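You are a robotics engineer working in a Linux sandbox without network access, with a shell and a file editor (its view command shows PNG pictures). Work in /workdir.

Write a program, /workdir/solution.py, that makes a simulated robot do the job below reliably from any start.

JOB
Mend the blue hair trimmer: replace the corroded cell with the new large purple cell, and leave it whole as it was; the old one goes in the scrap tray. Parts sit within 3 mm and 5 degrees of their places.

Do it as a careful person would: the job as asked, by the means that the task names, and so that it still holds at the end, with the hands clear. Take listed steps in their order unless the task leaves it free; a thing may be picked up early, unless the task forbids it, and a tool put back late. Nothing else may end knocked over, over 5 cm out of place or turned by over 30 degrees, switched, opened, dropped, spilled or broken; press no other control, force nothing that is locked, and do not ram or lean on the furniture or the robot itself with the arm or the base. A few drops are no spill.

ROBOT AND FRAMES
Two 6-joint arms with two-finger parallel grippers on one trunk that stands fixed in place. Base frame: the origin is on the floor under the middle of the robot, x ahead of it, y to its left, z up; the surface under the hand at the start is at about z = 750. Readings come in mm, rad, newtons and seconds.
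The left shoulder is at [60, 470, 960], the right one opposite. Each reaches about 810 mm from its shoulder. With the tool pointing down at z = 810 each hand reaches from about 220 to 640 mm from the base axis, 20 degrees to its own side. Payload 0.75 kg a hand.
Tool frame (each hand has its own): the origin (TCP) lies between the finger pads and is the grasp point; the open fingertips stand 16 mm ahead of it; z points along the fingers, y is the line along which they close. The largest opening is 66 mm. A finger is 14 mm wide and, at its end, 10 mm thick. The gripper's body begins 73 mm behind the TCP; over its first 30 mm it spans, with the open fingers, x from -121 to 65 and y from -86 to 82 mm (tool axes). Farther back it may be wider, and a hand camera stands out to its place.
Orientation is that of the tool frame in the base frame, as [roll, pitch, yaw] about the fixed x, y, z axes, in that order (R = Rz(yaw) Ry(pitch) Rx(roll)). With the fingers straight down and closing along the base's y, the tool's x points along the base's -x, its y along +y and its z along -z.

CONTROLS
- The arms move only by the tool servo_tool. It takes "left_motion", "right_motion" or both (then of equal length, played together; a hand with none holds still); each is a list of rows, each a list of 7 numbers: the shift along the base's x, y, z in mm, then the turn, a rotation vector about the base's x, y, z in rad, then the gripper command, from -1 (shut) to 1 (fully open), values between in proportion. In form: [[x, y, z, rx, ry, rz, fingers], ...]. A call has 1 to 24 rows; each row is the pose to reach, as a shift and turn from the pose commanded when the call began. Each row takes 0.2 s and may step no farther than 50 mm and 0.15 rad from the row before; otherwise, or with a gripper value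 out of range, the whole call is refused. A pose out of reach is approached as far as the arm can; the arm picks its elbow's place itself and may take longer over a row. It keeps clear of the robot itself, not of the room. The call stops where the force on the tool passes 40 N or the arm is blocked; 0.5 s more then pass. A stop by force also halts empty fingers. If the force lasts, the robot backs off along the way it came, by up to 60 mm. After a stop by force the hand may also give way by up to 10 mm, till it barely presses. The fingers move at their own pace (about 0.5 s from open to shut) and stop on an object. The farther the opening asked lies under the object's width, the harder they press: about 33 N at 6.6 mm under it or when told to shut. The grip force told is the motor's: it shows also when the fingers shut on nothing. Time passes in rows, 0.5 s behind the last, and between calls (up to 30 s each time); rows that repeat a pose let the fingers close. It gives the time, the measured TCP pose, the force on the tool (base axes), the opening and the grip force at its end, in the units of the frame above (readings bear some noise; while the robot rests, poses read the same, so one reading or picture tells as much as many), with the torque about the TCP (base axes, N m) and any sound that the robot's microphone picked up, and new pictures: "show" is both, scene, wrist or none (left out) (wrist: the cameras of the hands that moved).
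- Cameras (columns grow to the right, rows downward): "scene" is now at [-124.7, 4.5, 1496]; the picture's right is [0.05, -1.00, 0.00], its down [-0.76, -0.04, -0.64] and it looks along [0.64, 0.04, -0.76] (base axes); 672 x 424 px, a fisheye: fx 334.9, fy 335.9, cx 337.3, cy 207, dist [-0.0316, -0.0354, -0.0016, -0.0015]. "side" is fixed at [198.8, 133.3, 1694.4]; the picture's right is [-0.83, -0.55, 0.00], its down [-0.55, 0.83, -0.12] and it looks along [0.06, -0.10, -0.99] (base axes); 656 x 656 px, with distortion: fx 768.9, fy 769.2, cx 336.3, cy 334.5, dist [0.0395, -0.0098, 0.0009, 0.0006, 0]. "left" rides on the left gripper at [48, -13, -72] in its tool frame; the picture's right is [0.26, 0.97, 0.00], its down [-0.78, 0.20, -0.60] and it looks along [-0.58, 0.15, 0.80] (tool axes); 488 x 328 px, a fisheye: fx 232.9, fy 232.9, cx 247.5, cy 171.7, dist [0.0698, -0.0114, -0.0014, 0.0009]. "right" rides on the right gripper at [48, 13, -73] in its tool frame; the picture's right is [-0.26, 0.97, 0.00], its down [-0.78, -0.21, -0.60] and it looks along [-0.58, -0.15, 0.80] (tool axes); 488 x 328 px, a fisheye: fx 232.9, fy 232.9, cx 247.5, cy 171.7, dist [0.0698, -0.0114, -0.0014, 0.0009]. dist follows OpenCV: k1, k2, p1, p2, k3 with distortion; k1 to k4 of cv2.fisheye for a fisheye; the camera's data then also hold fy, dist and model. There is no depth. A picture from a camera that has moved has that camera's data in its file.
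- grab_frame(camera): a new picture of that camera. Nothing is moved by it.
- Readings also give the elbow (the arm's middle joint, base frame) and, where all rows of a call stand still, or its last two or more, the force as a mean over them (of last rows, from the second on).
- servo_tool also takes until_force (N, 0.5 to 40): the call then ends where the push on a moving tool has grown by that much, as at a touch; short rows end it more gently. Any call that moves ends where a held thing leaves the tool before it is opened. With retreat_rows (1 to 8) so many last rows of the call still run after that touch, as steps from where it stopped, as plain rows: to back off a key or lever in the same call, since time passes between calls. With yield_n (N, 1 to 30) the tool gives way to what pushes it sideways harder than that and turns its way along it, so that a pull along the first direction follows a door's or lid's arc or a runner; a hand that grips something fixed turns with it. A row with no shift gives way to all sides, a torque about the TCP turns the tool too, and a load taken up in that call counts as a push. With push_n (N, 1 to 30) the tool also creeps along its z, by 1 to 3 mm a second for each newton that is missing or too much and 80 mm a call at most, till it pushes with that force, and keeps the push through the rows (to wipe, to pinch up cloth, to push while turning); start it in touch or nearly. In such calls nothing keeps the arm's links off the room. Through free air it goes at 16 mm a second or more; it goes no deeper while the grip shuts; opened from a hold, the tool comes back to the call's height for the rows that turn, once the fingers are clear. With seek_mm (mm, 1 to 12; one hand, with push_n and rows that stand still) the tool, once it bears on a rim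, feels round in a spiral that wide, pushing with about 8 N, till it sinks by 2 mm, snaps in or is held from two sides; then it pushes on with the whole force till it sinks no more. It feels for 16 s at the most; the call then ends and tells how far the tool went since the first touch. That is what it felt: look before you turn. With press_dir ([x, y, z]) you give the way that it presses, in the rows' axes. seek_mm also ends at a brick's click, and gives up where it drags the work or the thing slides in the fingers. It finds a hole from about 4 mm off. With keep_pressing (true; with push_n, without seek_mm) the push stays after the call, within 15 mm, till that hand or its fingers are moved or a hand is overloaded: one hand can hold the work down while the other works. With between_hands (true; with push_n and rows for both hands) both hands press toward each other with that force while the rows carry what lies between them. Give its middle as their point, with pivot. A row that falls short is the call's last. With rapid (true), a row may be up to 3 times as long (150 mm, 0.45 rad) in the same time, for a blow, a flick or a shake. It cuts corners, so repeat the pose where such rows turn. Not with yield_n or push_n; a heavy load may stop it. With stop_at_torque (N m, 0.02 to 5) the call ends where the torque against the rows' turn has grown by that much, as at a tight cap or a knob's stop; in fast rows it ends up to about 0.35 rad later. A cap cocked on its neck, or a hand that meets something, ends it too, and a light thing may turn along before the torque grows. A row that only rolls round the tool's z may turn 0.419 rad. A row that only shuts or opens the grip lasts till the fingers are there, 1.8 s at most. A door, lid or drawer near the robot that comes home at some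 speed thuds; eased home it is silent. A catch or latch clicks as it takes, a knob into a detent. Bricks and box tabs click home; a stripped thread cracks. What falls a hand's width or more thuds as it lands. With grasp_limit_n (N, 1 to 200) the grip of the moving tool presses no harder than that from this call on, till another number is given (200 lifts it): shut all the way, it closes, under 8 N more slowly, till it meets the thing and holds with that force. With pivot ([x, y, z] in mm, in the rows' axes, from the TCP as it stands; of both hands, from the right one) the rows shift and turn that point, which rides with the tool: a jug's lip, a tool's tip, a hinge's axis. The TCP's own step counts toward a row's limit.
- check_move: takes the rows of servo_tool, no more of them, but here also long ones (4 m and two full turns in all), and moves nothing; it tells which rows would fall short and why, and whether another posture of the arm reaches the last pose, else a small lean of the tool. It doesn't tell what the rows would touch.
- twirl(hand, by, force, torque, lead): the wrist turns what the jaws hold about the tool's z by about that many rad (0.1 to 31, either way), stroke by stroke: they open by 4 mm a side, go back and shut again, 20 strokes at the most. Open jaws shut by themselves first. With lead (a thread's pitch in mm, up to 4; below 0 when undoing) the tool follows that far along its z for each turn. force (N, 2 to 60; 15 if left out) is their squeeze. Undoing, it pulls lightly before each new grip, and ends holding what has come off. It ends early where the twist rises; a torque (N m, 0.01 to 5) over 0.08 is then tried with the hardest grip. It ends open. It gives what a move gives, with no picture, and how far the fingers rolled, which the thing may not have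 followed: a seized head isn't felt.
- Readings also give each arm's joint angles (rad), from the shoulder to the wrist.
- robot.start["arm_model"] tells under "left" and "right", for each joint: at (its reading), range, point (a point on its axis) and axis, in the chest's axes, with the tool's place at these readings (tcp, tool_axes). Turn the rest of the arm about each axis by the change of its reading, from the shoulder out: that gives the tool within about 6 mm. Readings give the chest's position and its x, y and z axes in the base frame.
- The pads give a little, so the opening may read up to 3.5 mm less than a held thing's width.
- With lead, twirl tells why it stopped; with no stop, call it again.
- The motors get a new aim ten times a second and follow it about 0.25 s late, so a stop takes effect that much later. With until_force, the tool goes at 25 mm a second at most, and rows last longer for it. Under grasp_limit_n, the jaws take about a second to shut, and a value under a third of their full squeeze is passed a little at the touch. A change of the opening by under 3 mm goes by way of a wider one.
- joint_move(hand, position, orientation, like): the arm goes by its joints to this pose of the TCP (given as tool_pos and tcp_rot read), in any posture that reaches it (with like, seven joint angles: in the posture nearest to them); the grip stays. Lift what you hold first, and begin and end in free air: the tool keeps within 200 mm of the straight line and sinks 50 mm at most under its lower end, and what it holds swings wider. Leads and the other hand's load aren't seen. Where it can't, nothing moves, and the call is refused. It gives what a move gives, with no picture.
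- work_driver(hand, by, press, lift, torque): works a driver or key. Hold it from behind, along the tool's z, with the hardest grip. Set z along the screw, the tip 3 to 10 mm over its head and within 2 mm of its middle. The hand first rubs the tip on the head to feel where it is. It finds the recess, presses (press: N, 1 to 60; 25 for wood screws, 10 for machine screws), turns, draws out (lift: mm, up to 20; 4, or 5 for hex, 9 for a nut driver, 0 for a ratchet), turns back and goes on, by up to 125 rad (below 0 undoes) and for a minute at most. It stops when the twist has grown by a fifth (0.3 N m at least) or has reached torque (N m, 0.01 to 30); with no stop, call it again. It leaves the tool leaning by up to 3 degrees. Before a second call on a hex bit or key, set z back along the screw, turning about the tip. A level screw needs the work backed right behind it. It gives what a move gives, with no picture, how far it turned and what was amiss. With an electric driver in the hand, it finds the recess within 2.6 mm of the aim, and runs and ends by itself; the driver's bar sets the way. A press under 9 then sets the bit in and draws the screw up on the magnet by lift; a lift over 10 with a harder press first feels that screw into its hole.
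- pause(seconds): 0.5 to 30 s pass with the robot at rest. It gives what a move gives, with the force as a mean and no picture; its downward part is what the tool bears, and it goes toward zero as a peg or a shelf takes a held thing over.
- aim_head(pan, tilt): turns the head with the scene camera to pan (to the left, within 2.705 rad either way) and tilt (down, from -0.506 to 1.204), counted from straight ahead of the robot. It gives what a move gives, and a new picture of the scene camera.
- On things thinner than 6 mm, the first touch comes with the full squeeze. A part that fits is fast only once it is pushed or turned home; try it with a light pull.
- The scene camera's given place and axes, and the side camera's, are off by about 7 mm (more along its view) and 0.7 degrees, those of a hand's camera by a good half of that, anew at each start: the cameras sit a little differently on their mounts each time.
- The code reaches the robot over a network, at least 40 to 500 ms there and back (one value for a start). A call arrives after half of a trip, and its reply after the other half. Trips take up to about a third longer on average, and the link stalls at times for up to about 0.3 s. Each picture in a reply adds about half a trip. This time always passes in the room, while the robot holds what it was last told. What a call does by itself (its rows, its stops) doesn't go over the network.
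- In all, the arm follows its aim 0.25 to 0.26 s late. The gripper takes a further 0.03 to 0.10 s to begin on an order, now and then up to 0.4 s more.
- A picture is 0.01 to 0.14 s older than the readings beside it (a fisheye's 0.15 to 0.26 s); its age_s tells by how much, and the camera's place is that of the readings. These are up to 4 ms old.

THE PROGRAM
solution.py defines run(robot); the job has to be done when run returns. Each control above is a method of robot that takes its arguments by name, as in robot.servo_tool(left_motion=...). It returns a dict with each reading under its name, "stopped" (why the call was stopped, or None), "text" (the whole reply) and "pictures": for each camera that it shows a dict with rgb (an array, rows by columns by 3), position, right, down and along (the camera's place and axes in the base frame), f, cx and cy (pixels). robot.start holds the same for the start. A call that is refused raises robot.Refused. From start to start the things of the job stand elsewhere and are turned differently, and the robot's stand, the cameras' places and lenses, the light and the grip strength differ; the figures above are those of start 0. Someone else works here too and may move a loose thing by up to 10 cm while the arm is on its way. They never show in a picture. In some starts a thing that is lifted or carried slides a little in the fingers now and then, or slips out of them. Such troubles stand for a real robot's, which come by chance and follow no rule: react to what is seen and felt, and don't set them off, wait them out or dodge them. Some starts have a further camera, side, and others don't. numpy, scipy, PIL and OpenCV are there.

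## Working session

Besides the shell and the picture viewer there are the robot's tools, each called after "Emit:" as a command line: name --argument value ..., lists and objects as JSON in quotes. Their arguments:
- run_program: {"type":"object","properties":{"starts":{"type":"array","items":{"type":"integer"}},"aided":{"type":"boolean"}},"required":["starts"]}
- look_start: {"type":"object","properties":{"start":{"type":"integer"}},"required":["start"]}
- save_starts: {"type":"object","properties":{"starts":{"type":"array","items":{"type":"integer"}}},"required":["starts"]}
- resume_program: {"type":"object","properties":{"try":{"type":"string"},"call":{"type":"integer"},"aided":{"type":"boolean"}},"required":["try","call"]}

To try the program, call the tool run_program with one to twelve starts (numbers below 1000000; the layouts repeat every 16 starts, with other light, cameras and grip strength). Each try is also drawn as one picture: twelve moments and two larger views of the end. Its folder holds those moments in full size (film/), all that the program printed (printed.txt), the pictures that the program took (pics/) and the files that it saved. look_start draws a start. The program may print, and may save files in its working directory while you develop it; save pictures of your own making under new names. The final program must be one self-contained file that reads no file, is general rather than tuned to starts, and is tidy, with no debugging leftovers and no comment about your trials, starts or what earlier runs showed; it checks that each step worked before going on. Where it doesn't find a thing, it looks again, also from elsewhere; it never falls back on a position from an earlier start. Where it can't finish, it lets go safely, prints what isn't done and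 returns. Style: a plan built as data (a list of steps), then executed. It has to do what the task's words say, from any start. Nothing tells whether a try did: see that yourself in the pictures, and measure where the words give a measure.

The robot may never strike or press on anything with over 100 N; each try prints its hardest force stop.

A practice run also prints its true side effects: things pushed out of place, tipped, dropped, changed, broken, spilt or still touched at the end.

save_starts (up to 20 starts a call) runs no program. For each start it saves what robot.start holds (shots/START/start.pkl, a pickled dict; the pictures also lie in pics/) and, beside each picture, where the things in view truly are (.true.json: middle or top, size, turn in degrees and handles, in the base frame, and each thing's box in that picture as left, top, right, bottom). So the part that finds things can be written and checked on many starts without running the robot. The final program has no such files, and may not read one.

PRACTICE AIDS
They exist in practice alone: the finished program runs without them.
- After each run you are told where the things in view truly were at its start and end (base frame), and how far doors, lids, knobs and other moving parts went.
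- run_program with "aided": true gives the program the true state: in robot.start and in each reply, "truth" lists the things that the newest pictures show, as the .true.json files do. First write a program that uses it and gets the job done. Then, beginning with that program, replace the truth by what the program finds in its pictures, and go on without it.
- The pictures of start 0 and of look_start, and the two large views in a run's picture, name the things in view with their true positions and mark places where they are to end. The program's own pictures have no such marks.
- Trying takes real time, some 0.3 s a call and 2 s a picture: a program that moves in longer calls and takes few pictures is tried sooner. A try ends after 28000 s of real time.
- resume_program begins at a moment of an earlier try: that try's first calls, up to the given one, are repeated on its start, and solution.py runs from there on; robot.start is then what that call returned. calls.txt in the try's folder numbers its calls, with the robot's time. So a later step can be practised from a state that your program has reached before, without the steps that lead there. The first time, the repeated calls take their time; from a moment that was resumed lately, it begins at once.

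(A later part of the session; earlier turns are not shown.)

```bash
cd /workdir && cat src/j_job.py
```

```text
# ---------------------------------------------------------------- the job

HEAD_AIMS = [(0.1, 0.95), (0.55, 0.9), (-0.45, 0.9)]
ATTEMPTS = 16  # at one step
REPEATS = 6  # of one and the same trouble


class Part(Thing):
    """A thing that has a seat in the trimmer."""

    def __init__(self, belief, name, shape, fitting, seated):
        super().__init__(belief, name, shape)
        self.fitting, self.seated = fitting, seated


class Job:
    def __init__(self, robot):
        self.rig = Rig(robot)
        self.hands = self.left, self.right = self.rig.hands
        belief = self.rig.belief
        self.trimmer = Thing(belief, "trimmer", CLOSED)
        self.tray = Thing(belief, "scrap tray", scrap_tray())
        self.cover = Part(belief, "cover", COVER, COVER_FITTING, True)
        self.old_cell = Part(belief, "corroded cell", loose_cell("pink"), CELL_FITTING, True)
        self.new_cell = Part(belief, "new cell", loose_cell("purple"), CELL_FITTING, False)
        self.things = [self.trimmer, self.tray, self.cover, self.old_cell, self.new_cell]
        self.head_error = np.zeros(3)
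        self.bare = self.home = None

    # ---- finding things

    def head_view(self, pan, tilt):
        self.park()
        self.rig.call("aim_head", pan=pan, tilt=tilt)
        view = self.rig.picture("scene")
        view.pose = shifted(view.pose, self.head_error)
        return view

    def viewpoints(self):
        """Pictures of the bench from the head, then from the hands held high over it."""
        for pan, tilt in HEAD_AIMS:
            yield self.head_view(pan, tilt)
        for hand, outward in zip(self.hands, (1, -1)):
            for x, y in ((300, 120), (300, 340), (450, 300), (420, 160)):
                self.work_with(hand).hover(tool_pose((x, y * outward, BENCH_Z + 190), 0, 0.3))
                yield hand.look()

    def look_at(self, thing):
        """Hold a hand's camera close above a thing; gives the hand, or None if neither gets there."""
        place = (*transform(thing.pose, thing.shape.middle)[:2], BENCH_Z + 105 + 20 * thing.askew)
        options = [(hand, tool_pose(place, yaw_of(thing.pose) + heading, lean), 0.15 * abs(math.sin(heading)))
                   for hand in self.hands for heading in np.radians([0, 90, 180, 270]) for lean in (0.3, 0.6)]
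        hand, tool, _ = max(options, key=lambda option: min(option[0].margin(option[1]), 0.3)
                            - apart(option[0].pose, option[1])[0] / 5000 - option[2])
        if hand.margin(tool) < 0:
            return None
        self.work_with(hand).hover(tool)
        return hand

    def examine(self, thing):
        """Look at a thing from close above; False if it isn't there."""
        hand = self.look_at(thing)
        if not hand or not thing.askew or thing.shape.colour != "blue":
            return bool(hand) and hand.find(thing)
        for frame in self.likely_places(hand.look(), thing, within(150, thing.pose[:3, 3]))[:1]:
            thing.put(frame)
            return (self.look_at(thing) or hand).study(thing)
        return False

    def likely_places(self, view, thing, region=True):
        """Where a picture shows a thing's colours within reach, on the open bench rather than in the clutter."""
        reach = within(700, self.left.kinematics.shoulder) | within(700, self.right.kinematics.shoulder)
        region = region & reach & (cv2.blur(np.float32(self.bare), (81, 81)) > 0.25)
        return [frame for frame, _ in sightings(view, thing.shape, region, 3)]

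    def hunt(self, thing, views):
        """Follow up what the pictures show of a thing, until a hand's camera has it."""
        last = thing.pose
        region = thing.shape.colour != "black" or within(200, last[:3, 3])
        for view in views:
            for frame in self.likely_places(view, thing, region):
                thing.put(frame)
                if self.examine(thing):
                    return
        thing.pose, thing.lost = last, True
        raise Failure(f"the {thing.name} is nowhere to be seen")

    def need(self, *things):
        """Find those of the things that have been lost, and see how they lie."""
        for thing in things:
            if thing.lost:
                thing.askew |= isinstance(thing, Part)
                if thing.shape is UPTURNED:
                    thing.shape = COVER
                if thing.pose is None or not self.examine(thing):
                    self.hunt(thing, self.viewpoints())
                if thing.askew:
                    self.see_how_it_lies(thing)

    def see_how_it_lies(self, thing):
        """A fallen thing may lie flat on the bench, in its seat, or askew on something; the cover on its back, too."""
        if thing is self.cover and thing.pose[2, 2] < 0:
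            thing.shape = UPTURNED
            thing.put(thing.pose @ UPTURN, 5)
        gaps = self.room(thing).free[footprint(thing)]
        if gaps.size and gaps.mean() > 0 and tilt_of(thing.shape, thing.pose) < (0.35 if gaps.min() > 0 else 0.13):
            thing.askew = False
            thing.put(thing.pose, 5)
        elif self.at_seat(thing):
            self.press_home(thing)

    def at_seat(self, thing):
        """Whether a part lies along the trimmer, about at its seat."""
        if not isinstance(thing, Part) or thing.shape is UPTURNED:
            return False
        miss = inverse(self.trimmer.pose @ thing.fitting.seat) @ thing.pose
        return norm(miss[:2, 3]) < 18 and abs(miss[0, 0]) > 0.95

    def seat(self, part):
        part.seated, part.pose, self.trimmer.shape = True, None, part.fitting.fitted
        part.askew = part.lost = False
        self.trimmer.put(self.trimmer.pose, 5)

    def room(self, without=None):
        things = [thing for thing in self.things if thing is not without and thing.pose is not None]
        return Room(self.bare, things, self.rig.taken, self.rig.snags)

    def spots(self, thing, near):
        return list(self.room(thing).spots(thing.shape, near, None if thing is self.trimmer else self.trimmer))

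    # ---- moving things

    def park(self):
        for hand in self.hands:
            hand.park()

    def work_with(self, hand):
        """Get the other hand out of the way."""
        self.hands[hand is self.left].park()
        return hand

    def fingertips_on(self, thing, point):
        """The best hand, and its pose in a thing's frame, for coming down on a point with the shut fingertips."""
        touches = [Grasp(fingertips_at((0, 0, 0), heading, lean), 0, 0, cost) for heading, lean, cost in LEANS]
        place = pose(transform(thing.pose, point), rotation(UP * yaw_of(thing.pose)))
        cost, hand, _, tool = min(ways_to_take(self.hands, place, touches, self.room(thing)), key=lambda way: way[0])
        if cost == math.inf:
            thing.lost = True
            raise Failure(f"no hand gets at the {thing.name}")
        return self.work_with(hand), inverse(thing.pose) @ tool

    def drag_clear(self, thing):
        """Make room for the fingers round a thing. A cell is drawn lengthwise, so that it doesn't roll."""
        outline, free = transform(thing.pose, thing.shape.hull), self.room(thing).free
        ways = [length * rotation(UP * (yaw_of(thing.pose) + turn))[:, 0] for length in (20, 35, 50, 70, 90)
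                for turn in np.radians(range(0, 360, 180 if thing.shape.round else 30))]
        way = max(ways, key=lambda way: min(at_points(free, outline + way).min(), 25) - norm(way) / 10)
        point = (0, 0, 9) if thing.shape.round else (24, 0, 14 if thing.shape is UPTURNED else 27)
        hand, touch = self.fingertips_on(thing, point)
        hand.shove(thing, touch, way, DRAG_FORCE)

    def topple(self, cover):
        """Push the upper edge of a steeply leaning cover away from what it leans on, so that it comes to lie flat."""
        outward = -np.sign(cover.pose[2, 1]) * rotation(UP * yaw_of(cover.pose))[:, 1]
        middle, top = transform(cover.pose, COVER.middle), transform(cover.pose, COVER.hull)[:, 2].max()
        start = np.r_[(middle - 42 * outward)[:2], max(top - 11, BENCH_Z + 30)]
        hand, touch = self.fingertips_on(cover, transform(inverse(cover.pose), start))
        hand.shove(cover, touch, 48 * outward, 0)

    def turn_over(self, cover):
        """Turn over a cover that lies on its back; if there is no room for that, take it elsewhere first."""
        room = self.room(cover)

        def awkwardness(frame):
            return min(cost for cost, *_ in ways_to_take(self.hands, frame, OVERTURNING_GRASPS, room))

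        if cover.askew or awkwardness(cover.pose) > 3:
            self.move(cover, COVER_GRASPS, self.spots(cover, cover.pose)[::3], lambda spot: 5 * awkwardness(spot))
        if cover.shape is UPTURNED and not cover.askew:
            overturned = cover.pose @ pose(2 * COVER.middle, TOOL_DOWN)
            self.move(cover, OVERTURNING_GRASPS, self.spots(cover, overturned)[::3])

    def pick_up_for(self, thing, grasps, goals, extra=lambda goal: 0.0):
        """Pick a thing up so that it can be put at one of the goals; if no hand can do both, hand it on."""
        room = self.room(thing)

        def transfer_from(frame, extra=lambda goal: 0.0):
            usable = [grasp for grasp in grasps if thing.askew or thing.shape.round or not grasp.roll]
            return cheapest_transfer(ways_to_take(self.hands, frame, usable, room), goals, room, extra)

        transfer = transfer_from(thing.pose, extra)
        if transfer.hand is None and len(goals) < 20:
            self.move(thing, grasps, self.spots(thing, goals[0][1])[::7], lambda spot: transfer_from(spot).cost)
            transfer = transfer_from(thing.pose)
        if transfer.hand is None:
            thing.lost = True
            self.rig.taken.clear()
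            raise Failure(f"no hand can move the {thing.name} as is needed")
        if blocks(thing.pose @ transfer.grasp.aim, transfer.grasp.opening, room) and not self.at_seat(thing):
            self.drag_clear(thing)
            raise Failure(f"there was no room for the fingers round the {thing.name}")
        self.rig.tell(transfer.hand, "plan", transfer)
        self.work_with(transfer.hand).take(thing, transfer.grasp)
        if self.rig.snapped and self.at_seat(thing):
            self.seat(thing)
            raise Failure(f"the {thing.name} has snapped into its seat")
        transfer.hand.lift(thing, transfer.grasp)
        return transfer

    def move(self, thing, grasps, goals, extra=lambda goal: 0.0):
        transfer = self.pick_up_for(thing, grasps, goals, extra)
        transfer.hand.put_down(transfer.goal)
        self.need(thing)

    def lay_aside(self, part):
        """See that a part, unless it sits in the trimmer, lies level and the right way up, clear of the trimmer."""
        for _ in range(REPEATS):
            self.need(part)
            if part.seated:
                return
            if part is self.cover and abs(part.pose[2, 1]) > 0.55:
                self.topple(part)
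            elif part.shape is UPTURNED:
                self.turn_over(part)
            elif part.askew or (footprint(part, 23) & footprint(self.trimmer)).any():
                self.move(part, part.fitting.grasps, self.spots(part, part.pose)[::3])
            else:
                return
        raise Failure(f"the {part.name} won't lie flat")

    def set_aside(self, hand):
        """Put what a hand holds on a free part of the bench or, if it gets to none, straight down."""
        place = hand.pose @ hand.held
        transfer = cheapest_transfer(way_held(hand), self.spots(hand.load, place), self.room())
        if transfer.hand:
            self.rig.tell(hand, "plan", transfer)
            hand.put_down(transfer.goal)
        else:
            hand.put_down(flat_pose(*place[:2, 3], yaw_of(place), hand.load.shape.rest_z), askew=True)

    def bring_within_reach(self):
        """Lay the trimmer where both hands can work on it, unless it lies so already."""
        room = self.room(self.trimmer)
        grasps = [(self.left, NOSE_HOLD), (self.right, COVER_PULL), (self.left, SIDE_HOLD), (self.right, CELL_PULL)]

        def awkwardness(frame, least_margin=0.08):
            total = 0.0
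            for hand, grasp in grasps if self.cover.seated else grasps[2:]:
                if total < math.inf:
                    tool = frame @ grasp.frame
                    total += strain(hand, tool, least_margin) + crowding(tool, grasp.opening, room)
            return total

        if self.trimmer.askew or awkwardness(self.trimmer.pose, 0.04) > 25:
            self.move(self.trimmer, TRIMMER_GRASPS, self.spots(self.trimmer, self.trimmer.pose), awkwardness)

    def pull_off(self, part):
        """The left hand holds the trimmer down; the right one pulls a part off it and keeps it."""
        fitting = part.fitting
        self.bring_within_reach()
        self.work_with(self.left).take(self.trimmer, fitting.hold)
        self.left.press(fitting.hold_force)
        self.right.take(self.trimmer, fitting.pull)
        start, held_at = self.right.pose, self.left.pose
        self.right.adopt(part, fitting.pull._replace(frame=inverse(fitting.seat) @ fitting.pull.frame))
        part.seated, self.trimmer.shape = False, fitting.bare
        for height in (5, 10, 16, 24, CARRY_HEIGHT):
            self.right.line(raised(start, height), step=8)
            self.rig.tell(self.right, f"pull {height}", start)
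        parting = (self.right.pose - start)[2, 3] - (self.left.pose - held_at)[2, 3]
        if parting < 20 or self.left.width < fitting.hold.width - 6:
            self.right.line(start, step=8)
            self.right.load = None
            self.seat(part)
            raise Failure(f"the {part.name} doesn't come off")
        self.rig.snapped = False
        self.left.let_go()
        self.left.park()
        self.right.confirm_load()

    def fetch(self, part, goals):
        """Get a part into a hand, off the trimmer or from where it lies. `goals` gives where it may go."""
        self.rig.snapped = part.seated
        if not part.seated:
            return self.pick_up_for(part, part.fitting.grasps, goals())
        self.pull_off(part)
        transfer = cheapest_transfer(way_held(self.right), goals(), self.room())
        if transfer.hand is None:
            raise Failure(f"the right hand can't take the {part.name} where it has to go")
        self.rig.tell(self.right, "plan", transfer)
        return transfer

    def offer(self, hand, part, aside):
        """Let a held part down onto its seat, aimed a little aside, and press it; False if it stays high."""
        seat = part.fitting.seat
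        lookouts = [shifted(seat, np.multiply(part.fitting.lookout, (1, side, 1))) for side in (1, -1)]
        lookouts.sort(key=lambda place: apart(self.trimmer.pose @ place, hand.pose)[0])
        hand.carry(raised(self.trimmer.pose @ seat, CARRY_HEIGHT))
        hand.sight(self.trimmer, lookouts)
        hand.carry(raised(self.trimmer.pose @ seat, 24))
        hand.confirm_load()
        aim = self.trimmer.pose @ shifted(seat, aside)
        hand.line(raised(aim @ inverse(hand.held), 18))
        hand.settle(raised(aim @ inverse(hand.held), 16))
        if hand.lower(aim, (12, 9, 6, 3, 0), 6) > 9:
            return False
        hand.push_home(PUSH_FORCE)
        return True

    def set_in(self, part):
        """Carry a loose part to its seat, press it in and let go.

        If it stays high, it is offered a little along the trimmer; if it doesn't snap, a little across.
        """
        fitting, self.rig.snapped = part.fitting, False
        self.bring_within_reach()
        hand = self.pick_up_for(part, fitting.grasps, [(0, self.trimmer.pose @ fitting.seat)]).hand
        along, across = [1.5, -1.5], list(fitting.shifts)
        down = self.offer(hand, part, (0, 0, 0))
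        while not down or (across and not self.rig.snapped):
            hand.relax()
            hand.line(raised(hand.pose, 25), step=8)
            if not down and not along:
                raise Failure(f"the {part.name} doesn't go down into its seat")
            down = self.offer(hand, part, (0, across.pop(0), 0) if down else (along.pop(0), 0, 0))
        part.askew = part.lost = True
        part.put(self.trimmer.pose @ fitting.seat)
        hand.let_go(fitting.clearance)
        if self.rig.snapped:
            self.seat(part)
            hand.track(self.trimmer, 50)

    def press_home(self, part):
        """Snap in a part that lies at its seat, with the shut fingertips: half in, it would lift the trimmer along."""
        if not self.rig.snapped:
            hand, touch = self.fingertips_on(part, part.fitting.press_point)
            hand.approach(part, touch, 0)
            hand.push_home(PUSH_FORCE + 4)
            hand.let_go(part.fitting.clearance)
        if self.rig.snapped:
            self.seat(part)

    def install(self, part):
        self.lay_aside(part)
        self.need(self.trimmer)
        if not part.seated:
            self.set_in(part)
            self.need(part)
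        if not part.seated:
            raise Failure(f"the {part.name} doesn't snap in")

    # ---- steps

    def survey(self):
        view = self.head_view(*HEAD_AIMS[0])
        self.bare = bare_bench(view)
        self.hunt(self.trimmer, itertools.chain([view], self.viewpoints()))
        for frame, _ in sightings(view, CLOSED, within(50, self.trimmer.pose[:3, 3]), 1):
            if apart(frame, self.trimmer.pose)[0] < 35:
                self.head_error += self.trimmer.pose[:3, 3] - frame[:3, 3]
                view.pose = shifted(view.pose, self.trimmer.pose[:3, 3] - frame[:3, 3])
        self.bare = bare_bench(view)
        for thing in (self.new_cell, self.tray):
            seen = self.likely_places(view, thing)
            if seen:
                thing.put(seen[0])
            else:
                self.hunt(thing, self.viewpoints())
        for thing in (self.trimmer, self.new_cell, self.tray):
            self.bare |= footprint(thing, 15)
        self.home = self.trimmer.pose

    def take_cover_off(self):
        cover = self.cover
        self.lay_aside(cover)
        if cover.seated:
            self.need(self.trimmer)
            self.pull_off(cover)
            self.set_aside(self.right)
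            self.lay_aside(cover)

    def scrapped(self):
        if self.old_cell.pose is None:
            return False
        ends = transform(inverse(self.tray.pose) @ self.old_cell.pose, [(-30, 0, 0), (30, 0, 0)])
        return covered(ends, -58, 58, 46).all() and ends[:, 2].mean() < 26

    def scrap_old_cell(self):
        self.need(self.old_cell, self.tray, self.trimmer)
        if self.scrapped():
            return
        self.take_cover_off()
        places = [(abs(math.sin(yaw)) * 3, flat_pose(0, 0, yaw, 13)) for yaw in np.radians(range(0, 360, 20))]
        transfer = self.fetch(self.old_cell, lambda: [(cost, self.tray.pose @ place) for cost, place in places])
        place = inverse(self.tray.pose) @ transfer.goal
        transfer.hand.sight(self.tray, [raised(place, CARRY_HEIGHT + 10)])
        transfer.hand.put_down(self.tray.pose @ place, askew=True)
        self.need(self.old_cell)
        if not self.scrapped():
            raise Failure("the corroded cell missed the scrap tray")

    def fit_new_cell(self):
        self.install(self.new_cell)

    def put_cover_on(self):
        self.install(self.cover)

    def put_trimmer_back(self):
        self.need(self.trimmer)
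        distance, turn = apart(self.home, self.trimmer.pose)
        if distance > 20 or turn > 0.17 or self.trimmer.askew:
            self.move(self.trimmer, TRIMMER_GRASPS, [(0, self.home)])

    # ---- trouble

    def clear_hands(self):
        """Set down what is still held, let go and park."""
        for hand in self.hands:
            if hand.load and hand.width < EMPTY_WIDTH:
                thing, place = hand.load, hand.pose @ hand.held
                thing.askew = thing.lost = True
                thing.put(flat_pose(*place[:2, 3], yaw_of(place), thing.shape.rest_z + 6))
                hand.load = None
            if not hand.load and not hand.parked:
                hand.let_go(CELL_FITTING.clearance)
                hand.park()
        for hand in self.hands:
            if hand.load:
                hand.relax()
                hand.rise()
                self.set_aside(hand)
        self.park()

    def attempt(self, step):
        """Do a step, recovering from trouble and trying again; False if it can't be done."""
        troubles = []
        while len(troubles) < ATTEMPTS and all(troubles.count(trouble) < REPEATS for trouble in troubles):
            try:
                if troubles:
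                    self.clear_hands()
                step(self)
                return True
            except (Failure, self.rig.robot.Refused) as failure:
                print(f"Trouble: {failure}")
                troubles.append(str(failure))
        return False


PLAN = [
    ("find the trimmer, the new cell and the scrap tray", Job.survey),
    ("take the cover off", Job.take_cover_off),
    ("put the corroded cell in the scrap tray", Job.scrap_old_cell),
    ("fit the new cell", Job.fit_new_cell),
    ("put the cover back on", Job.put_cover_on),
    ("put the trimmer back where it lay", Job.put_trimmer_back),
    ("take the hands clear", Job.park),
]


def run(robot):
    job = Job(robot)
    for index, (name, step) in enumerate(PLAN):
        if not job.attempt(step):
            job.attempt(Job.clear_hands)
            print("Not done: " + "; ".join(name for name, _ in PLAN[index:]))
            return
    print("Done: the trimmer has its new cell and is closed; the corroded cell is in the scrap tray.")
```

```bash
cd /workdir && cat src/i_plan.py && cat devsol.py && cat ed.py
```

```text
# ---------------------------------------------------------------- choosing hands, grasps and places

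# The left hand holds the trimmer down while the right one pulls.
NOSE_HOLD = Grasp(tool_pose((-78, 0, 22), math.pi, 0.5), FULL_OPENING, 41.5)
COVER_PULL = Grasp(tool_pose((-14, 0, 32.5), 0, 0.5), FULL_OPENING, 45)
SIDE_HOLD = Grasp(tool_pose((-22, 0, 18.5), math.pi, 0.58), FULL_OPENING, 45)
CELL_PULL = Grasp(fingertips_at((43, 0, 7), 0, 0.25), 19, 16.4)

LEANS = [(heading, lean, 4 * abs(lean - 0.25)) for heading in (0, math.pi) for lean in (0, 0.25, 0.45)]
ROLLS = (0, -0.2, 0.2)


def grasps_across(places, z, best):
    """Grasps across the width of the cover or the trimmer, at places along it."""
    return [Grasp(fingertips_at((x, 0, z), heading, lean), opening, 2 * BODY_HALF_WIDTH(x),
                  cost + abs(x - best) / 15 + 15 * abs(roll) + (FULL_OPENING - opening) / 5, roll)
            for x in places for heading, lean, cost in LEANS for roll in ROLLS for opening in (FULL_OPENING, 55)]


def overturning_grasp(end, lean):
    """A grasp near one end of a cover that lies on its back.

    The hand swings it on past hanging straight down, leans its far end on the bench, and lowers it about that
    end, so that it turns between the fingers.
    """
    x, foot = (68, (-59, 0, RIM_Z)) if end > 0 else (-42, (92, 0, RIM_Z))
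    frame, axis = fingertips_at((x, 0, 16), 0 if end > 0 else math.pi, lean), np.array([0, -end, 0])

    def tool(pitch, slip, height):
        cover = turned(UPTURN, axis * pitch, foot)
        return raised(turned(cover @ frame, axis * slip, transform(cover, (x, 0, 21.5))), height)

    route = [tool(1.15, slip, 30) for slip in np.linspace(math.pi - 1.15, 0, 21)]
    route += [tool(1.15, 0, height) for height in (20, 10, 0)]
    route += [tool(pitch, np.interp(pitch, (0, 0.8, 1.15), (2.2, 0.35, 0)), np.interp(pitch, (0, 0.8), (4, -8)))
              for pitch in np.linspace(1.15, 0, 25)]
    return Grasp(frame, FULL_OPENING, 2 * BODY_HALF_WIDTH(x), route=route)


TRIMMER_GRASPS = grasps_across((-20, 5, 30), 4.5, 5)
COVER_GRASPS = grasps_across((-44, -12, 12, 36, 66), 16, 12)
OVERTURNING_GRASPS = [overturning_grasp(end, lean) for end in (1, -1) for lean in (0.4, 0.55)]
# Fingers that lean toward the plus end grip farther from it, to clear the ribs of the cell's cradle.
CELL_GRASPS = [Grasp(fingertips_at((-8 + 13 * lean * bool(heading), 0, -4), heading, lean), opening, 16.4,
                     cost + 15 * abs(roll) + (32 - opening) / 3, roll)
               for roll in ROLLS for heading, lean, cost in LEANS for opening in (32, 25)]

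# How a part goes into the trimmer. seat: its pose there; fitted, bare: the trimmer's shape with and without it;
# hold, hold_force: how the trimmer is held down while the part is pulled off by the grasp pull; grasps: for
# picking it up loose; lookout: where to hold it to see past it; shifts: sideways, to try if it doesn't snap;
# clearance: how far the fingers can open at the seat; press_point: where on it the fingertips may press it
# home, clear of the switch.
Fitting = namedtuple("Fitting", "seat fitted bare hold hold_force pull grasps lookout shifts clearance press_point")
COVER_FITTING = Fitting(pose(), CLOSED, LOADED, NOSE_HOLD, 8, COVER_PULL, COVER_GRASPS, (0, 66, 32), (2.5, -2.5, 0),
                        12, (30, 0, 27))
CELL_FITTING = Fitting(CELL_SEAT, LOADED, EMPTY, SIDE_HOLD, 15, CELL_PULL, CELL_GRASPS, (0, 26, 26), (),
                       2.2, (0, 0, 9))
PUSH_FORCE = 12
DRAG_FORCE = 9
GRIPPER_BODY = [(-118, 0, -80), (62, 0, -73), (0, 86, -73), (0, -86, -73), (50, 0, -170)]

Transfer = namedtuple("Transfer", "cost hand grasp goal")


def strain(hand, tool, least_margin=0.03):
    """The cost of working at a tool pose close to the arm's limits."""
    margin = hand.margin(tool) if transform(tool, GRIPPER_BODY)[:, 2].min() > BENCH_Z + 10 else -1
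    if margin > least_margin:
        margin = min(margin, hand.margin(raised(tool, CARRY_HEIGHT)), hand.margin(backed(tool, HOVER)))
    return (max(0.25 - margin, 0) / 0.08) ** 2 if margin > least_margin else math.inf


def finger_ends(tool, opening):
    return transform(tool, [(3, side * (opening / 2 + 6), 16) for side in (1, -1)])


def blocks(tool, opening, room):
    """How much speaks against a tool pose: a finger on another thing of the job, and each snag near it."""
    ends, changes = finger_ends(tool, opening), [difference(tool, snag) for snag in room.snags]
    return (int(((at_points(room.clear, ends) < 7) & (ends[:, 2] < BENCH_Z + 14)).any())
            + sum(norm(change[:3]) < (35 if norm(change[3:]) < 0.15 else 10) for change in changes))


def overhang(tool, room):
    """The cost of having the gripper's body low over anything but free bench."""
    body = transform(tool, GRIPPER_BODY)
    lowness = np.clip((BENCH_Z + 85 - body[:, 2]) / 50, 0, 1)
    return lowness @ np.square(np.clip(16 - at_points(room.free, body), 0, 45) / 15)


def crowding(tool, opening, room):
    """The cost of having the fingers or the gripper's body close to the bench or to other things."""
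    ends = finger_ends(tool, opening)
    heights = ends[:, 2] - BENCH_Z
    lacking = np.clip(16 - at_points(room.free, ends), 0, 30) * (heights < 22)
    sunk = np.maximum(5 * abs(tool[2, 1]) - heights, 0)
    return (np.square(lacking / 8).sum() + np.square(sunk).sum() + overhang(tool, room)
            + 30 * blocks(tool, opening, room))


def cheapest_transfer(starts, goals, room, extra=lambda goal: 0.0):
    """The cheapest way to take a thing from one of (cost, hand, grasp, tool pose) to one of (cost, pose).

    `extra` is a further cost of a goal that takes longer to work out.
    """
    best = Transfer(math.inf, None, None, None)
    starts = sorted(starts, key=lambda start: start[0])
    for goal_cost, goal in sorted(goals, key=lambda goal: goal[0]):
        if goal_cost + starts[0][0] >= best.cost:
            break
        goal_cost += extra(goal)
        for start_cost, hand, grasp, tool in starts:
            if goal_cost + start_cost >= best.cost:
                break
            cost = goal_cost + start_cost
            arrival, *working = grasp.route[::6] or [raised(grasp.frame, CARRY_HEIGHT), grasp.frame]
            for frame in working:
                if cost < best.cost:
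                    cost += strain(hand, goal @ frame) / len(working) + overhang(goal @ frame, room)
            if cost < best.cost and hand.level_path(raised(tool, CARRY_HEIGHT), goal @ arrival):
                best = Transfer(cost, hand, grasp, goal)
    return best


def ways_to_take(hands, frame, grasps, room):
    """(cost, hand, grasp, tool pose) for a thing that lies at a pose."""
    for grasp in grasps:
        tool = frame @ grasp.aim
        for hand in hands:
            yield grasp.cost + strain(hand, tool) + crowding(tool, grasp.opening, room), hand, grasp, tool


def way_held(hand):
    """The like for what a hand holds already."""
    return [(0.0, hand, hand.grasp._replace(frame=inverse(hand.held)), raised(hand.pose, -CARRY_HEIGHT))]
import sys; sys.path.insert(0,'/workdir')
import dev
run=dev.harness(dev.job_run)
def sub(f,a,b):
    s=open(f).read(); assert s.count(a)==1,(f,a,s.count(a)); open(f,'w').write(s.replace(a,b))
A,C,D,S,T,B,G,H,P,J=['src/'+n+'.py' for n in 'a_geometry c_camera d_fit e_shapes e_top f_belief g_arm h_hand i_plan j_job'.split()]
```

```bash
cd /workdir && cat src/g_arm.py src/f_belief.py && cat dev.py && cat t63.py
```

```text
# ---------------------------------------------------------------- arms

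# Joint friction and sag: how far the command leads a joint (rad) when it moves one way or the other.
LEAD_RISING = np.array([0.001, -0.005, 0.001, 0.005, 0.002, 0.001])
LEAD_FALLING = np.array([-0.001, -0.035, -0.014, -0.003, -0.005, -0.001])
JOINT_STIFFNESS = np.array([34.0, 205.0, 175.0, 8.0, 29.0, 8.0])
FULL_OPENING = 66.0
MAX_ROWS = 24
BEARING_FORCE = 14.0  # an upward force beyond what the joints' friction shows


class Arm:
    """One arm. Poses are true ones: the readings, corrected by what its camera has seen."""

    def __init__(self, rig, side):
        self.rig, self.side = rig, side
        self.kinematics = Kinematics(rig.reply, side)
        self.command = self.read_pose
        self.opening = FULL_OPENING
        self.offset, self.turn = np.zeros(3), np.eye(3)
        self.states = rig.belief.extend(self, [5] * 3 + [0.04] * 3)
        self.last_look = self.read_pose

    def reading(self, name):
        return self.rig.reply[f"{self.side}_{name}"]

    @property
    def read_pose(self):
        return pose(self.reading("tool_pos"), Rotation.from_euler("xyz", self.reading("tcp_rot")).as_matrix())

    @property
    def pose(self):
        read = self.read_pose
        return pose(read[:3, 3] + self.offset, self.turn @ read[:3, :3])

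    @property
    def width(self):
        return self.reading("width")

    def correct(self, change):
        self.offset, self.turn = self.offset + change[:3], rotation(change[3:]) @ self.turn

    def as_read(self, frame):
        return pose(frame[:3, 3] - self.offset, self.turn.T @ frame[:3, :3])

    def margin(self, frame):
        return self.kinematics.margin(self.as_read(frame))

    def send(self, commands):
        """Play commanded poses, in steps that a row can take."""
        fingers = float(np.clip(2 * self.opening / FULL_OPENING - 1, -1, 1))
        frames = [frame for start, end in zip([self.command] + commands, commands)
                  for frame in steps_between(start, end, 45, 0.14)]
        for first in range(0, len(frames), MAX_ROWS):
            part = frames[first:first + MAX_ROWS]
            rows = [[*map(float, difference(self.command, frame)), fingers] for frame in part]
            reply = self.rig.call("servo_tool", **{self.side + "_motion": rows})
            self.command = part[-1]
            if reply["stopped"] or "out of reach" in reply["text"]:
                for arm in self.rig.hands if reply["stopped"] else [self]:
                    arm.command = arm.read_pose
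                reason = reply["stopped"] or f"the {self.side} arm fell short"
                raise (Failure if "held thing" in reason else Hindered)(reason)

    def lead(self):
        """How far the command is ahead of each joint now."""
        return self.kinematics.joints(self.command) - self.kinematics.joints(self.read_pose)

    def follow(self, path):
        """Pass through poses, commanding each joint ahead by what its friction takes."""
        before, lead = self.kinematics.joints(self.read_pose), self.lead()
        commands = []
        for frame in path:
            q = self.kinematics.joints(self.as_read(frame))
            rising, falling = q - before > 0.002, q - before < -0.002
            lead = np.where(rising, LEAD_RISING, np.where(falling, LEAD_FALLING, lead))
            before = np.where(rising | falling, q, before)
            commands.append(self.kinematics.forward(q + lead))
        self.send(commands + commands[-1:])

    def line(self, target, step=20.0):
        self.follow(steps_between(self.pose, target, step, 0.07))

    def swing(self, target):
        """Long move by the joints, in an arch over the straight line."""
        start = self.pose
        first, last = (self.kinematics.joints(self.as_read(frame)) for frame in (start, target))
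        arch = min(0.3 * norm(target[:3, 3] - start[:3, 3]), 50)
        path = [start]
        for share in np.linspace(0, 1, 201):
            read = self.kinematics.forward(first + (last - first) * share)
            frame = pose(read[:3, 3] + self.offset, self.turn @ read[:3, :3])
            height = start[2, 3] + (target[2, 3] - start[2, 3]) * share + 4 * arch * share * (1 - share)
            lifted = raised(frame, max(height - frame[2, 3], 0))
            frame = lifted if self.margin(lifted) > 0 else frame
            change = difference(path[-1], frame)
            if norm(change[:3]) > 24 or norm(change[3:]) > 0.1 or share == 1:
                path.append(frame)
        self.follow(path[1:])

    def level_path(self, start, end):
        """A path that keeps a held thing level, or None if the arm can't follow any."""
        return next((path for path in level_paths(start, end) if min(map(self.margin, path)) > 0), None)

    def settle(self, target):
        """Creep onto a pose that is already near: a joint that has stuck short is led a little more."""
        for tolerance in (0.7, 0.8, 1.0, 1.3, 1.6, 2.0, 2.4):
            miss = difference(self.pose, target)
            if norm(miss[:3]) < tolerance and norm(miss[3:]) < 0.012 * tolerance:
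                return
            if miss[2] < -1 and self.reading("force")[2] > BEARING_FORCE:
                return self.relax()
            q, lead = self.kinematics.joints(self.as_read(target)), self.lead()
            way = q - self.kinematics.joints(self.read_pose)
            lead = np.where(way > 0.001, np.maximum(lead, LEAD_RISING - 0.002),
                            np.where(way < -0.001, np.minimum(lead, LEAD_FALLING + 0.002), lead))
            self.send([self.kinematics.forward(q + lead)] * 2)

    def wind_to(self, q):
        start = self.kinematics.joints(self.command)
        self.send([self.kinematics.forward(start + (q - start) * share) for share in (0.33, 0.67, 1, 1)])

    def press(self, force):
        """Press down harder by so many newtons, by winding up each joint by its share."""
        torques = self.kinematics.torques(self.kinematics.joints(self.read_pose), -UP * force)
        self.wind_to(self.kinematics.joints(self.command) + torques / JOINT_STIFFNESS)

    def relax(self):
        """Stay in place and stop pressing."""
        self.wind_to(self.kinematics.joints(self.read_pose) + (LEAD_RISING + LEAD_FALLING) / 2)

    def grip(self, opening):
        if opening != self.opening:
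            self.opening = opening
            self.send([self.command] * 3)

    def jump(self, target):
        """Move by joint_move, which also makes the commanded pose known."""
        read = self.as_read(target)
        self.rig.call("joint_move", hand=self.side, position=read[:3, 3].tolist(),
                      orientation=Rotation.from_matrix(read[:3, :3]).as_euler("xyz").tolist())
        self.command = read


# ---------------------------------------------------------------- where things are

class Thing:
    """A thing of the job. Its pose is None while it is held or sits in the trimmer."""

    def __init__(self, belief, name, shape):
        self.belief, self.name, self.shape = belief, name, shape
        self.states = belief.extend(self, [1] * 6)
        self.pose = None
        self.askew = self.lost = False

    def correct(self, change):
        if self.pose is not None:
            self.pose = moved(self.pose, change)

    def put(self, frame, doubt=15.0):
        """Take the thing to lie at a pose, give or take so many mm; flat on the bench unless it is askew."""
        self.pose = frame if self.askew else flat_pose(*frame[:2, 3], yaw_of(frame), self.shape.rest_z)
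        loose = float(self.askew)
        self.belief.forget(self.states, (doubt, doubt, 10 * loose, 0.1 * loose, 0.1 * loose, doubt * 0.005))


class Belief:
    """Kalman filter over the errors of the arms' readings and the poses of the things."""

    def __init__(self):
        self.covariance = np.zeros((0, 0))
        self.owners = []

    def extend(self, owner, spread):
        self.owners.append(owner)
        first = len(self.covariance)
        self.covariance = linalg.block_diag(self.covariance, np.diag(np.square(spread)))
        return np.arange(first, first + len(spread))

    def forget(self, states, spread):
        self.covariance[states, :] = self.covariance[:, states] = 0
        self.loosen(states, spread)

    def loosen(self, states, spread):
        self.covariance[states, states] += np.square(spread)

    def tilt_doubt(self, owner):
        return math.sqrt(self.covariance[owner.states[3:5], owner.states[3:5]].max())

    def drift(self, arm):
        """The errors change with the arm's posture."""
        change = difference(arm.last_look, arm.read_pose)
        way, angle = norm(change[:3]), min(norm(change[3:]), 1.5)
        self.loosen(arm.states, [0.6 + 0.008 * way + 5 * angle] * 3 + [0.002 + 4e-5 * way + 0.025 * angle] * 3)
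        arm.last_look = arm.read_pose

    def update(self, arm, thing, found, information, share):
        """Take in a pose at which an arm's camera has found a thing, making a share of the correction."""
        axes = linalg.block_diag(found[:3, :3], found[:3, :3])
        noise = np.linalg.inv(information / 2 + np.diag([1e-4] * 3 + [1.0] * 3))
        noise += np.diag(np.square(thing.shape.doubt))
        noise = axes @ noise @ axes.T
        slopes = np.zeros((6, len(self.covariance)))
        slopes[:, arm.states] = -np.eye(6)
        slopes[:3, arm.states[3:]] = np.cross(np.eye(3), found[:3, 3] - arm.pose[:3, 3])
        slopes[:, thing.states] = np.eye(6)
        miss = difference(thing.pose, found)
        for states, spread in ((thing.states, (10, 10, 0, 0, 0, 0.1)), (arm.states, [5] * 3 + [0.03] * 3),
                               (None, None)):
            weight = np.linalg.inv(slopes @ self.covariance @ slopes.T + noise)
            if states is None or miss @ weight @ miss < 14:
                break
            self.loosen(states, spread)
        gain = self.covariance @ slopes.T @ weight
        self.covariance -= gain @ slopes @ self.covariance
        self.covariance = (self.covariance + self.covariance.T) / 2
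        change = share * gain @ miss
        for owner in self.owners:
            owner.correct(change[owner.states])
import glob,pickle,sys,os,traceback,time
for _f in sorted(glob.glob('/workdir/src/*.py')): exec(compile(open(_f).read(),_f,'exec'),globals())
job_run=run
np.set_printoptions(precision=1,suppress=True,linewidth=190)
def _slim(r):
    if not r.get('pictures'): return r
    return {**r,'pictures':{c:{**p,'rgb':p['rgb'].astype(np.uint8)} for c,p in r['pictures'].items()}}
class Proxy:
    def __init__(s,r): s._r=r; s.start=r.start; s.Refused=r.Refused; s.log=[]; s.last=r.start
    def __getattr__(s,n):
        def f(**k):
            r=getattr(s._r,n)(**k); s.log.append((n,k,r))
            if 't' in r: s.last=r
            if r.get('heard') or r.get('stopped') or 'out of reach' in r['text']:
                print(f'[{len(s.log)}] !! t={r.get("t")}',[x for x in r['text'].split('\n') if not x.startswith(('left_','right_','t:','chest','head')) and 'joints allow' not in x])
            return r
        return f
    def truth(s,name):
        for r in [l[2] for l in s.log[::-1]]+[s.start]:
            for t in r.get('truth') or []:
                if t['name']==name and 'centre' in t: return t
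def tell(rig,arm,tag='',target=None):
    r=rig.reply; n=len(rig.robot.log)
    if tag=='plan':
        g=target.grasp; print(f"[{n}] plan {arm.side[0]} cost {target.cost:.1f} grasp {g.frame[:3,3]} axis {g.frame[:3,2]*10} roll {g.roll} goal {target.goal[:3,3]} {np.degrees(yaw_of(target.goal)):.0f}"); return
    e=difference(target,arm.pose); T=getattr(rig,'frame',None)
    ax=rotation(UP*(yaw_of(target)+math.pi))
    print(f"[{n}] {tag} {arm.side[0]} t={r['t']} e={e[:3]@ax} {np.degrees(e[3:])@ax} F={np.array(arm.reading('force'))@ax} w={arm.width} m={arm.margin(arm.pose):.2f}")
Rig.tell=tell
def harness(fn):
    def run(robot):
        px=Proxy(robot); old=sys.stdout; sys.stdout=open('out.txt','w',buffering=1); err=None; t0=time.time()
        try: fn(px)
        except Exception: err=traceback.format_exc(); print(err)
        print('END calls',len(px.log),'t',px.last['t'],'real',round(time.time()-t0),'cpu',round(time.process_time()))
        sys.stdout=old
        pickle.dump((px.start,px.log),open('log.pkl','wb')); pickle.dump(NOTES,open('notes.pkl','wb'))
        L=open('out.txt').read().split('\n')
        print('\n'.join(f'{k}'+(f' x{n}' if n>1 else '') for k,g in itertools.groupby(l[:110] for l in L if l.startswith(('Trouble','Done','Not done','END'))) for n in [len(list(g))]))
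        if err: print(err[-700:])
    return run
def overlay(v,feats,seen,s=2,im=None,gamma=0.6):
    if im is None: im=cv2.resize((255*(v.rgb/255)**gamma).astype(np.uint8),None,fx=s,fy=s,interpolation=cv2.INTER_CUBIC)
    P,N,T=edge_points(v,feats,seen)
    if len(P)==0: return im
    px=v.project(transform(seen,P)); o,w=match_edges(v,px,N,T,2.5)
    for p,oo,ww in zip(px,o,w):
        q=np.round(((p+.5)*s-.5)).astype(int); im[max(q[1],0):q[1]+2,max(q[0],0):q[0]+2]=(0,255,0) if ww>.2 and abs(oo)<1.2 else (255,0,0)
    return im
NOTES=[]
def shape_name(t): return 'closed' if t.shape is CLOSED else 'loaded' if t.shape is LOADED else 'empty' if t.shape is EMPTY else t.name.split()[0]
def _note(rig,arm,view,thing,res):
    seen,share,count=res[:3]; nm=shape_name(thing)
    n=len(rig.robot.log); f=view.pose@seen
    if thing is arm.load:
        d=difference(np.eye(4),inverse(arm.held)@arm.mount@seen); print(f'[{n}] held {arm.side[0]} {nm} {share:.2f}/{count} d={d[:3]} {np.degrees(d[3:])} w={arm.width}')
    else:
        d=difference(np.eye(4),inverse(thing.pose)@f); print(f'[{n}] see {arm.side[0]} {nm} {share:.2f}/{count} at {f[:3,3]} {np.degrees(yaw_of(f)):.1f} d={d[:3]} {np.degrees(d[3:])} err={arm.offset} {np.degrees(rotation_vector(arm.turn))}')
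    os.makedirs('ov',exist_ok=True); cv2.imwrite(f'ov/{n:03d}_{nm}.jpg',overlay(view,thing.shape.edges,seen)[...,::-1])
    NOTES.append(dict(n=n,hand=arm.side,name=nm,seen=seen,share=share,count=count,mount=arm.mount,vp=view.pose,hidden=np.packbits(view.hidden>0),held=thing is arm.load,prior=thing.pose))
Rig.note=_note
_attempt=Job.attempt
def attempt(job,step):
    robot=job.rig.robot; job.rig.robot=None; n=len(robot.log)
    shp=job.trimmer.shape; job.trimmer.shape=shape_name(job.trimmer)
    pickle.dump(job,open(f'ck_{step.__name__}.pkl','wb')); job.rig.robot=robot; job.trimmer.shape=shp
    print(f'STEP {step.__name__} log {n} t {job.rig.reply["t"]}')
    return _attempt(job,step)
Job.attempt=attempt
def resume(px,path,stepname):
    job=pickle.load(open(f'/workdir/runs/{path}/ck_{stepname}.pkl','rb')); job.rig.robot=px; job.rig.reply={**job.rig.reply,**px.start}
    job.trimmer.shape={'closed':CLOSED,'loaded':LOADED,'empty':EMPTY}[job.trimmer.shape]
    names=[s.__name__ for _,s in PLAN]
    for name,step in PLAN[names.index(stepname):]:
        if not job.attempt(step): job.attempt(Job.clear_hands); print('Not done',name); return
    print('Done')
def commands_at(path,n):
    start,log=pickle.load(open(f'/workdir/runs/{path}/log.pkl','rb'))
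    P=lambda r,s: pose(r[s+'_tool_pos'],Rotation.from_euler('xyz',r[s+'_tcp_rot']).as_matrix())
    c={s:P(start,s) for s in ('left','right')}; op={}
    for name,k,r in log[:n]:
        for s in c:
            if name=='servo_tool' and s+'_motion' in k: c[s]=moved(c[s],np.array(k[s+'_motion'][-1][:6])); op[s]=(k[s+'_motion'][-1][6]+1)*33
            if name=='joint_move' and k['hand']==s: c[s]=pose(k['position'],Rotation.from_euler('xyz',k['orientation']).as_matrix())
            if r.get('stopped'): c[s]=P(r,s)
    return c,op
def truth_line(px,tag,names=('purple','shell','cover')):
    r=px.grab_frame(camera='scene')
    print('Done',tag,[(t['name'][6:12],t['centre'],t.get('yaw'),t.get('tilt')) for t in r.get('truth',[]) if any(k in t['name'] for k in names) and 'centre' in t])
def tru(px,name):
    t=px.truth(name)
    return f"{[int(v) for v in t['centre']]} y{t.get('yaw')} t{t.get('tilt')}" if t else '?'
def drop(hand,way):
    w=hand.width; g=lambda o: float(np.clip(2*o/66-1,-1,1))
    rows=[[*map(float,way*k),0,0,0,g(o)] for k,o in ((1,0),(2,w+10),(3,w+10),(3,w+10),(3,w+10))]
    r=hand.rig.call('servo_tool',**{hand.side+'_motion':rows}); hand.command=shifted(hand.command,way*3)
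    if r['stopped']: hand.command=hand.read_pose
    load,hand.load=hand.load,None; hand.send([hand.command]*4); hand.load=load
def recover(job,step):
    for attempt in range(ATTEMPTS):
        try: job.clear_hands(); step(); return True
        except (Failure,job.rig.robot.Refused) as f: print(f'Trouble: {f}')
    return False
def flips():
    out=[]
    for end in (1,-1):
        for lean in (0.55,0.4):
            g=overturning_grasp(end,lean); out.append(g._replace(route=g.route[:23]))
    return out
def drill_cover(px,count=8,flip=(3,)):
    rng=np.random.default_rng(int(abs(px.start['left_tool_pos'][0]*1000))+SEED)
    job=Job(px); cover=job.cover; job.attempt(Job.survey); job.attempt(Job.take_cover_off)
    edge=2.5*ndimage.distance_transform_edt(job.bare)
    for i in range(count):
        for _ in range(100):
            off=flat_pose(rng.uniform(-60,60),rng.uniform(-50,50),rng.uniform(-0.4,0.4),0); a=rng.uniform(0,6.28); way=np.array([math.cos(a),math.sin(a),0])*12
            if at_points(edge,(job.trimmer.pose@off)[:3,3]+3*way)>70: break
        try:
            job.need(job.trimmer); goal=job.trimmer.pose@off
            if i in flip and not cover.seated:
                sp=[(c+(max(70-at_points(edge,p[:3,3]),0)),p) for c,p in job.spots(cover,cover.pose)[::3]]
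                tr=job.pick_up_for(cover,flips(),sp); tr.hand.put_down(tr.goal)
            else:
                if i%2==0:
                    side=rng.choice((1,-1)); way=way*0.1
                    if at_points(edge,transform(job.trimmer.pose,(0,side*70,0)))<25: side=-side
                    goal=job.trimmer.pose@pose((rng.uniform(-45,60),side*rng.uniform(16,24),-22))@turned(pose(),(-side*rng.uniform(0.45,0.7),0,0),(0,0,19))
                if cover.seated: job.pull_off(cover); hand=job.right
                else: hand=job.pick_up_for(cover,COVER_GRASPS,[(0,raised(goal,45*(i%2==0)))]).hand
                if i%2==0: hand.carry(raised(goal,70))
                hand.carry(raised(shifted(goal,-way*2.5),CARRY_HEIGHT)); drop(hand,way)
        except Failure as f: print('Trouble: drill',f)
        n=len(px.log); print(f'DROP {i} [{n}] off {off[:2,3]} -> {tru(px,"blue trimmer cover")} shell {tru(px,"large trimmer shell")}')
        ok=recover(job,lambda:job.lay_aside(cover))
        print(f'{"Done" if ok else "Not done"} {i} calls {len(px.log)-n} {tru(px,"blue trimmer cover")} seated {cover.seated}')
        if not ok: break
SEED=0; LIMIT=2
_tell=Rig.tell
def tell2(rig,arm,tag='',target=None):
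    if tag=='plan':
        g=target.grasp; kind='over' if len(g.route) else 'wide'
        print(f"[{len(rig.robot.log)}] plan {arm.side[0]} {kind} cost {target.cost:.1f} at {transform(g.frame,FINGERTIPS)} axis {g.frame[:3,2]*10} roll {g.roll} open {g.opening} goal {target.goal[:2,3]} {np.degrees(yaw_of(target.goal)):.0f}")
    else: _tell(rig,arm,tag,target)
Rig.tell=tell2
_study=Hand.study
def study(hand,thing):
    ok=_study(hand,thing); print(f'[{len(hand.rig.robot.log)}] STUDY {ok} {transform(thing.pose,thing.shape.middle)} rpy {np.degrees(Rotation.from_matrix(thing.pose[:3,:3]).as_euler("xyz"))} true {tru(hand.rig.robot,"blue trimmer cover")}'); return ok
Hand.study=study
def load_job(px,path,stepname):
    job=pickle.load(open(f'/workdir/runs/{path}/ck_{stepname}.pkl','rb')); job.rig.robot=px; job.rig.reply={**job.rig.reply,**px.start}
    job.trimmer.shape={'closed':CLOSED,'loaded':LOADED,'empty':EMPTY}[job.trimmer.shape]
    for t in (job.cover,):
        t.shape=COVER
    job.cover.fitting=COVER_FITTING; job.old_cell.fitting=job.new_cell.fitting=CELL_FITTING
    return job
def drill_fit(px,count=5):
    rng=np.random.default_rng(int(abs(px.start['left_tool_pos'][0]*1000))+SEED)
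    job=Job(px); cover=job.cover; job.attempt(Job.survey); job.attempt(Job.take_cover_off)
    sight=Hand.sight; OFF=[0,0]
    def s2(hand,target,places):
        sight(hand,target,places); target.pose=target.pose@pose((OFF[0],OFF[1],0)); OFF.append(hand)
    Hand.sight=s2
    for i,dy in enumerate(rng.permutation([-3.7,-3,3,3.7])[:count]):
        OFF[:]=[0,dy]; print('TRY',dy)
        try:
            job.lay_aside(cover); job.need(job.trimmer); job.set_in(cover); a=job.rig.snapped
            cover.fitting=COVER_FITTING._replace(press_points=COVER_FITTING.press_points[:1]); job.press_home(cover)
            h=OFF[-1]; print(f'Done fit {h.side[0]} cam {(inverse(h.held)@h.mount)[1,3]:.0f} dy {dy} n {len(OFF)-2} ->',"hand" if a else "tips" if job.rig.snapped else "NO")
        except Failure as f: print('Trouble: drill',f); job.clear_hands()
        if i<count-1 and not job.attempt(Job.take_cover_off): break
TRUE_NAME={'trimmer':'large trimmer shell','cover':'blue trimmer cover','new cell':'large purple cell','corroded cell':'corroded'}
def tru2(px,key):
    for r in [l[2] for l in px.log[::-1]]+[px.start]:
        for t in r.get('truth') or []:
            if key in t['name'] and 'centre' in t: return f"{[int(v) for v in t['centre']]} y{t.get('yaw')} t{t.get('tilt')}"
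def drill_slips(px,quota={'trimmer':1,'cover':0,'new cell':2,'corroded cell':1},chance=0.4,misfit=0):
    rng=np.random.default_rng(int(abs(px.start['left_tool_pos'][0]*1000))+SEED); quota=dict(quota)
    send=Hand.send
    def slip_send(hand,commands):
        t=hand.load
        if t and quota.get(t.name,0)>0 and len(commands)>=4 and rng.random()<chance:
            ks=[k for k in range(1,len(commands)-1) if transform(hand.pose@inverse(hand.read_pose)@commands[k]@hand.held,t.shape.hull)[:,2].min()>BENCH_Z+20]
            if ks:
                k=int(rng.choice(ks)); quota[t.name]-=1; send(hand,commands[:k]); w=hand.width; hand.load=None; hand.opening=min(w+10,66)
                try: Arm.send(hand,commands[k:k+2]+[commands[k+1]]*3)
                except Failure as f: print('x',f)
                hand.command=hand.read_pose if False else hand.command
                hand.opening=0
                try: Arm.send(hand,[hand.command]*3)
                except Failure as f: print('x',f)
                hand.load=t; px.grab_frame(camera=hand.side); px.grab_frame(camera='scene')
                print(f'Trouble: DROP {t.name} [{len(px.log)}] from {(hand.pose@hand.held)[:3,3]} -> {tru2(px,TRUE_NAME[t.name])}')
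                raise Failure('the held thing left the tool')
        send(hand,commands)
    Hand.send=slip_send
    if misfit:
        sight=Hand.sight; left=[4]; off=rng.choice((-1,1))*rng.uniform(3,5); offer=Job.offer
        def offer2(job,hand,part,aside):
            if part is job.cover and left[0]>0:
                left[0]-=1; aside=(0,off,0)
                if left[0]==3: left[0]=0; part.fitting=COVER_FITTING._replace(shifts=()); r=offer(job,hand,part,aside); return r
            return offer(job,hand,part,aside)
        Job.offer=offer2
        set_in=Job.set_in
        def set_in2(job,part):
            if part is job.cover: part.fitting=COVER_FITTING._replace(shifts=()) if left[0] else COVER_FITTING
            set_in(job,part)
        Job.set_in=set_in2
    job_run(px)
def drill_cell_misfit(px,times=2):
    rng=np.random.default_rng(int(abs(px.start['left_tool_pos'][0]*1000))+SEED); left=[times]; offer=Job.offer
    def offer2(job,hand,part,aside):
        if part is job.new_cell and left[0]>0:
            left[0]-=1; aside=(rng.choice((-1,1))*rng.uniform(3,9),rng.uniform(-5,5),0); print('Trouble: MISFIT',np.array(aside))
        return offer(job,hand,part,aside)
    Job.offer=offer2
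_hunt=Job.hunt; _HUNTS=[0]
def hunt(job,thing,views):
    try: _hunt(job,thing,views)
    except Failure:
        _HUNTS[0]+=1
        if _HUNTS[0]>=LIMIT: raise RuntimeError('three hopeless hunts: '+thing.name)
        raise
Job.hunt=hunt
def drill_seat(px,quota,chance=0.35):
    """drops right above the seat"""
    rng=np.random.default_rng(int(abs(px.start['left_tool_pos'][0]*1000))+SEED); quota=dict(quota)
    send=Hand.send
    def slip_send(hand,commands):
        t=hand.load
        if isinstance(t,Part) and quota.get(t.name,0)>0:
            tr=next(o for o in hand.rig.belief.owners if getattr(o,'name','')=='trimmer')
            m=inverse(tr.pose@t.fitting.seat)@hand.pose@hand.held
            if norm(m[:2,3])<8 and m[2,3]>11 and not hand.rig.snapped and rng.random()<chance:
                quota[t.name]-=1; w=hand.width; hand.load=None; hand.opening=min(w+10,66)
                try: Arm.send(hand,commands[:2]+[commands[:2][-1]]*3); Arm.send(hand,[raised(hand.command,h) for h in (10,20,30)])
                except Failure as f: print('x',f)
                hand.opening=0
                try: Arm.send(hand,[hand.command]*3)
                except Failure as f: print('x',f)
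                hand.load=t; px.grab_frame(camera=hand.side)
                print(f'Trouble: DROP {t.name} [{len(px.log)}] from {m[:3,3]} -> {tru2(px,TRUE_NAME[t.name])}')
                raise Failure('the held thing left the tool')
        send(hand,commands)
    Hand.send=slip_send
    pull=Job.pull_off
    def pull2(job,part):
        pull(job,part)
        if part is job.cover and quota['cover']<1: quota['cover']=quota.pop('again',0)
    Job.pull_off=pull2
    job_run(px)
from dev import *
import re
rows=[]
for f in sorted(glob.glob('runs/0[34]*/out.txt')):
    d=os.path.dirname(f)
    if not os.path.exists(d+'/notes.pkl') or d[5:8] in('030','040'): continue
    notes=pickle.load(open(d+'/notes.pkl','rb')); L=open(f).read().split('\n'); i=0; k=0
    while i<len(L):
        if 'plan' in L[i]: k=0
        if 'lower 12' in L[i] and re.search(r'w=4\d',L[i]):
            n=int(L[i][1:L[i].index(']')]); j=i; s=0; last=''; pr=0
            while j<len(L) and ('lower' in L[j] or 'press' in L[j] or '!!' in L[j]):
                if 'snap' in L[j]: s=1
                elif 'press' in L[j]: pr+=1
                elif 'lower' in L[j]: last=L[j]
                j+=1
            nt=[x for x in notes if x['held'] and x['n']<=n][-1]; T=inverse(nt['mount']@nt['seen'])
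            tips=[transform(T,(x,y,16.0)) for x in (-1.5,8.9) for y in (-22.3,22.3)]
            e=re.search(r'\] lower \S+ (\w) .*?e=\[(.*?)\].*?\[(.*?)\]',last)
            if pr: rows.append((round(min(t[2] for t in tips),1),s,k,d[5:],e.group(1),np.round(transform(T,FINGERTIPS),1).tolist(),round(T[0,2],2),round(np.degrees(T[2,1]),1),e.group(2),e.group(3)))
            i=j; k+=1
        else: i+=1
for r in sorted(rows):
    if r[2]==0: print(*r)
```

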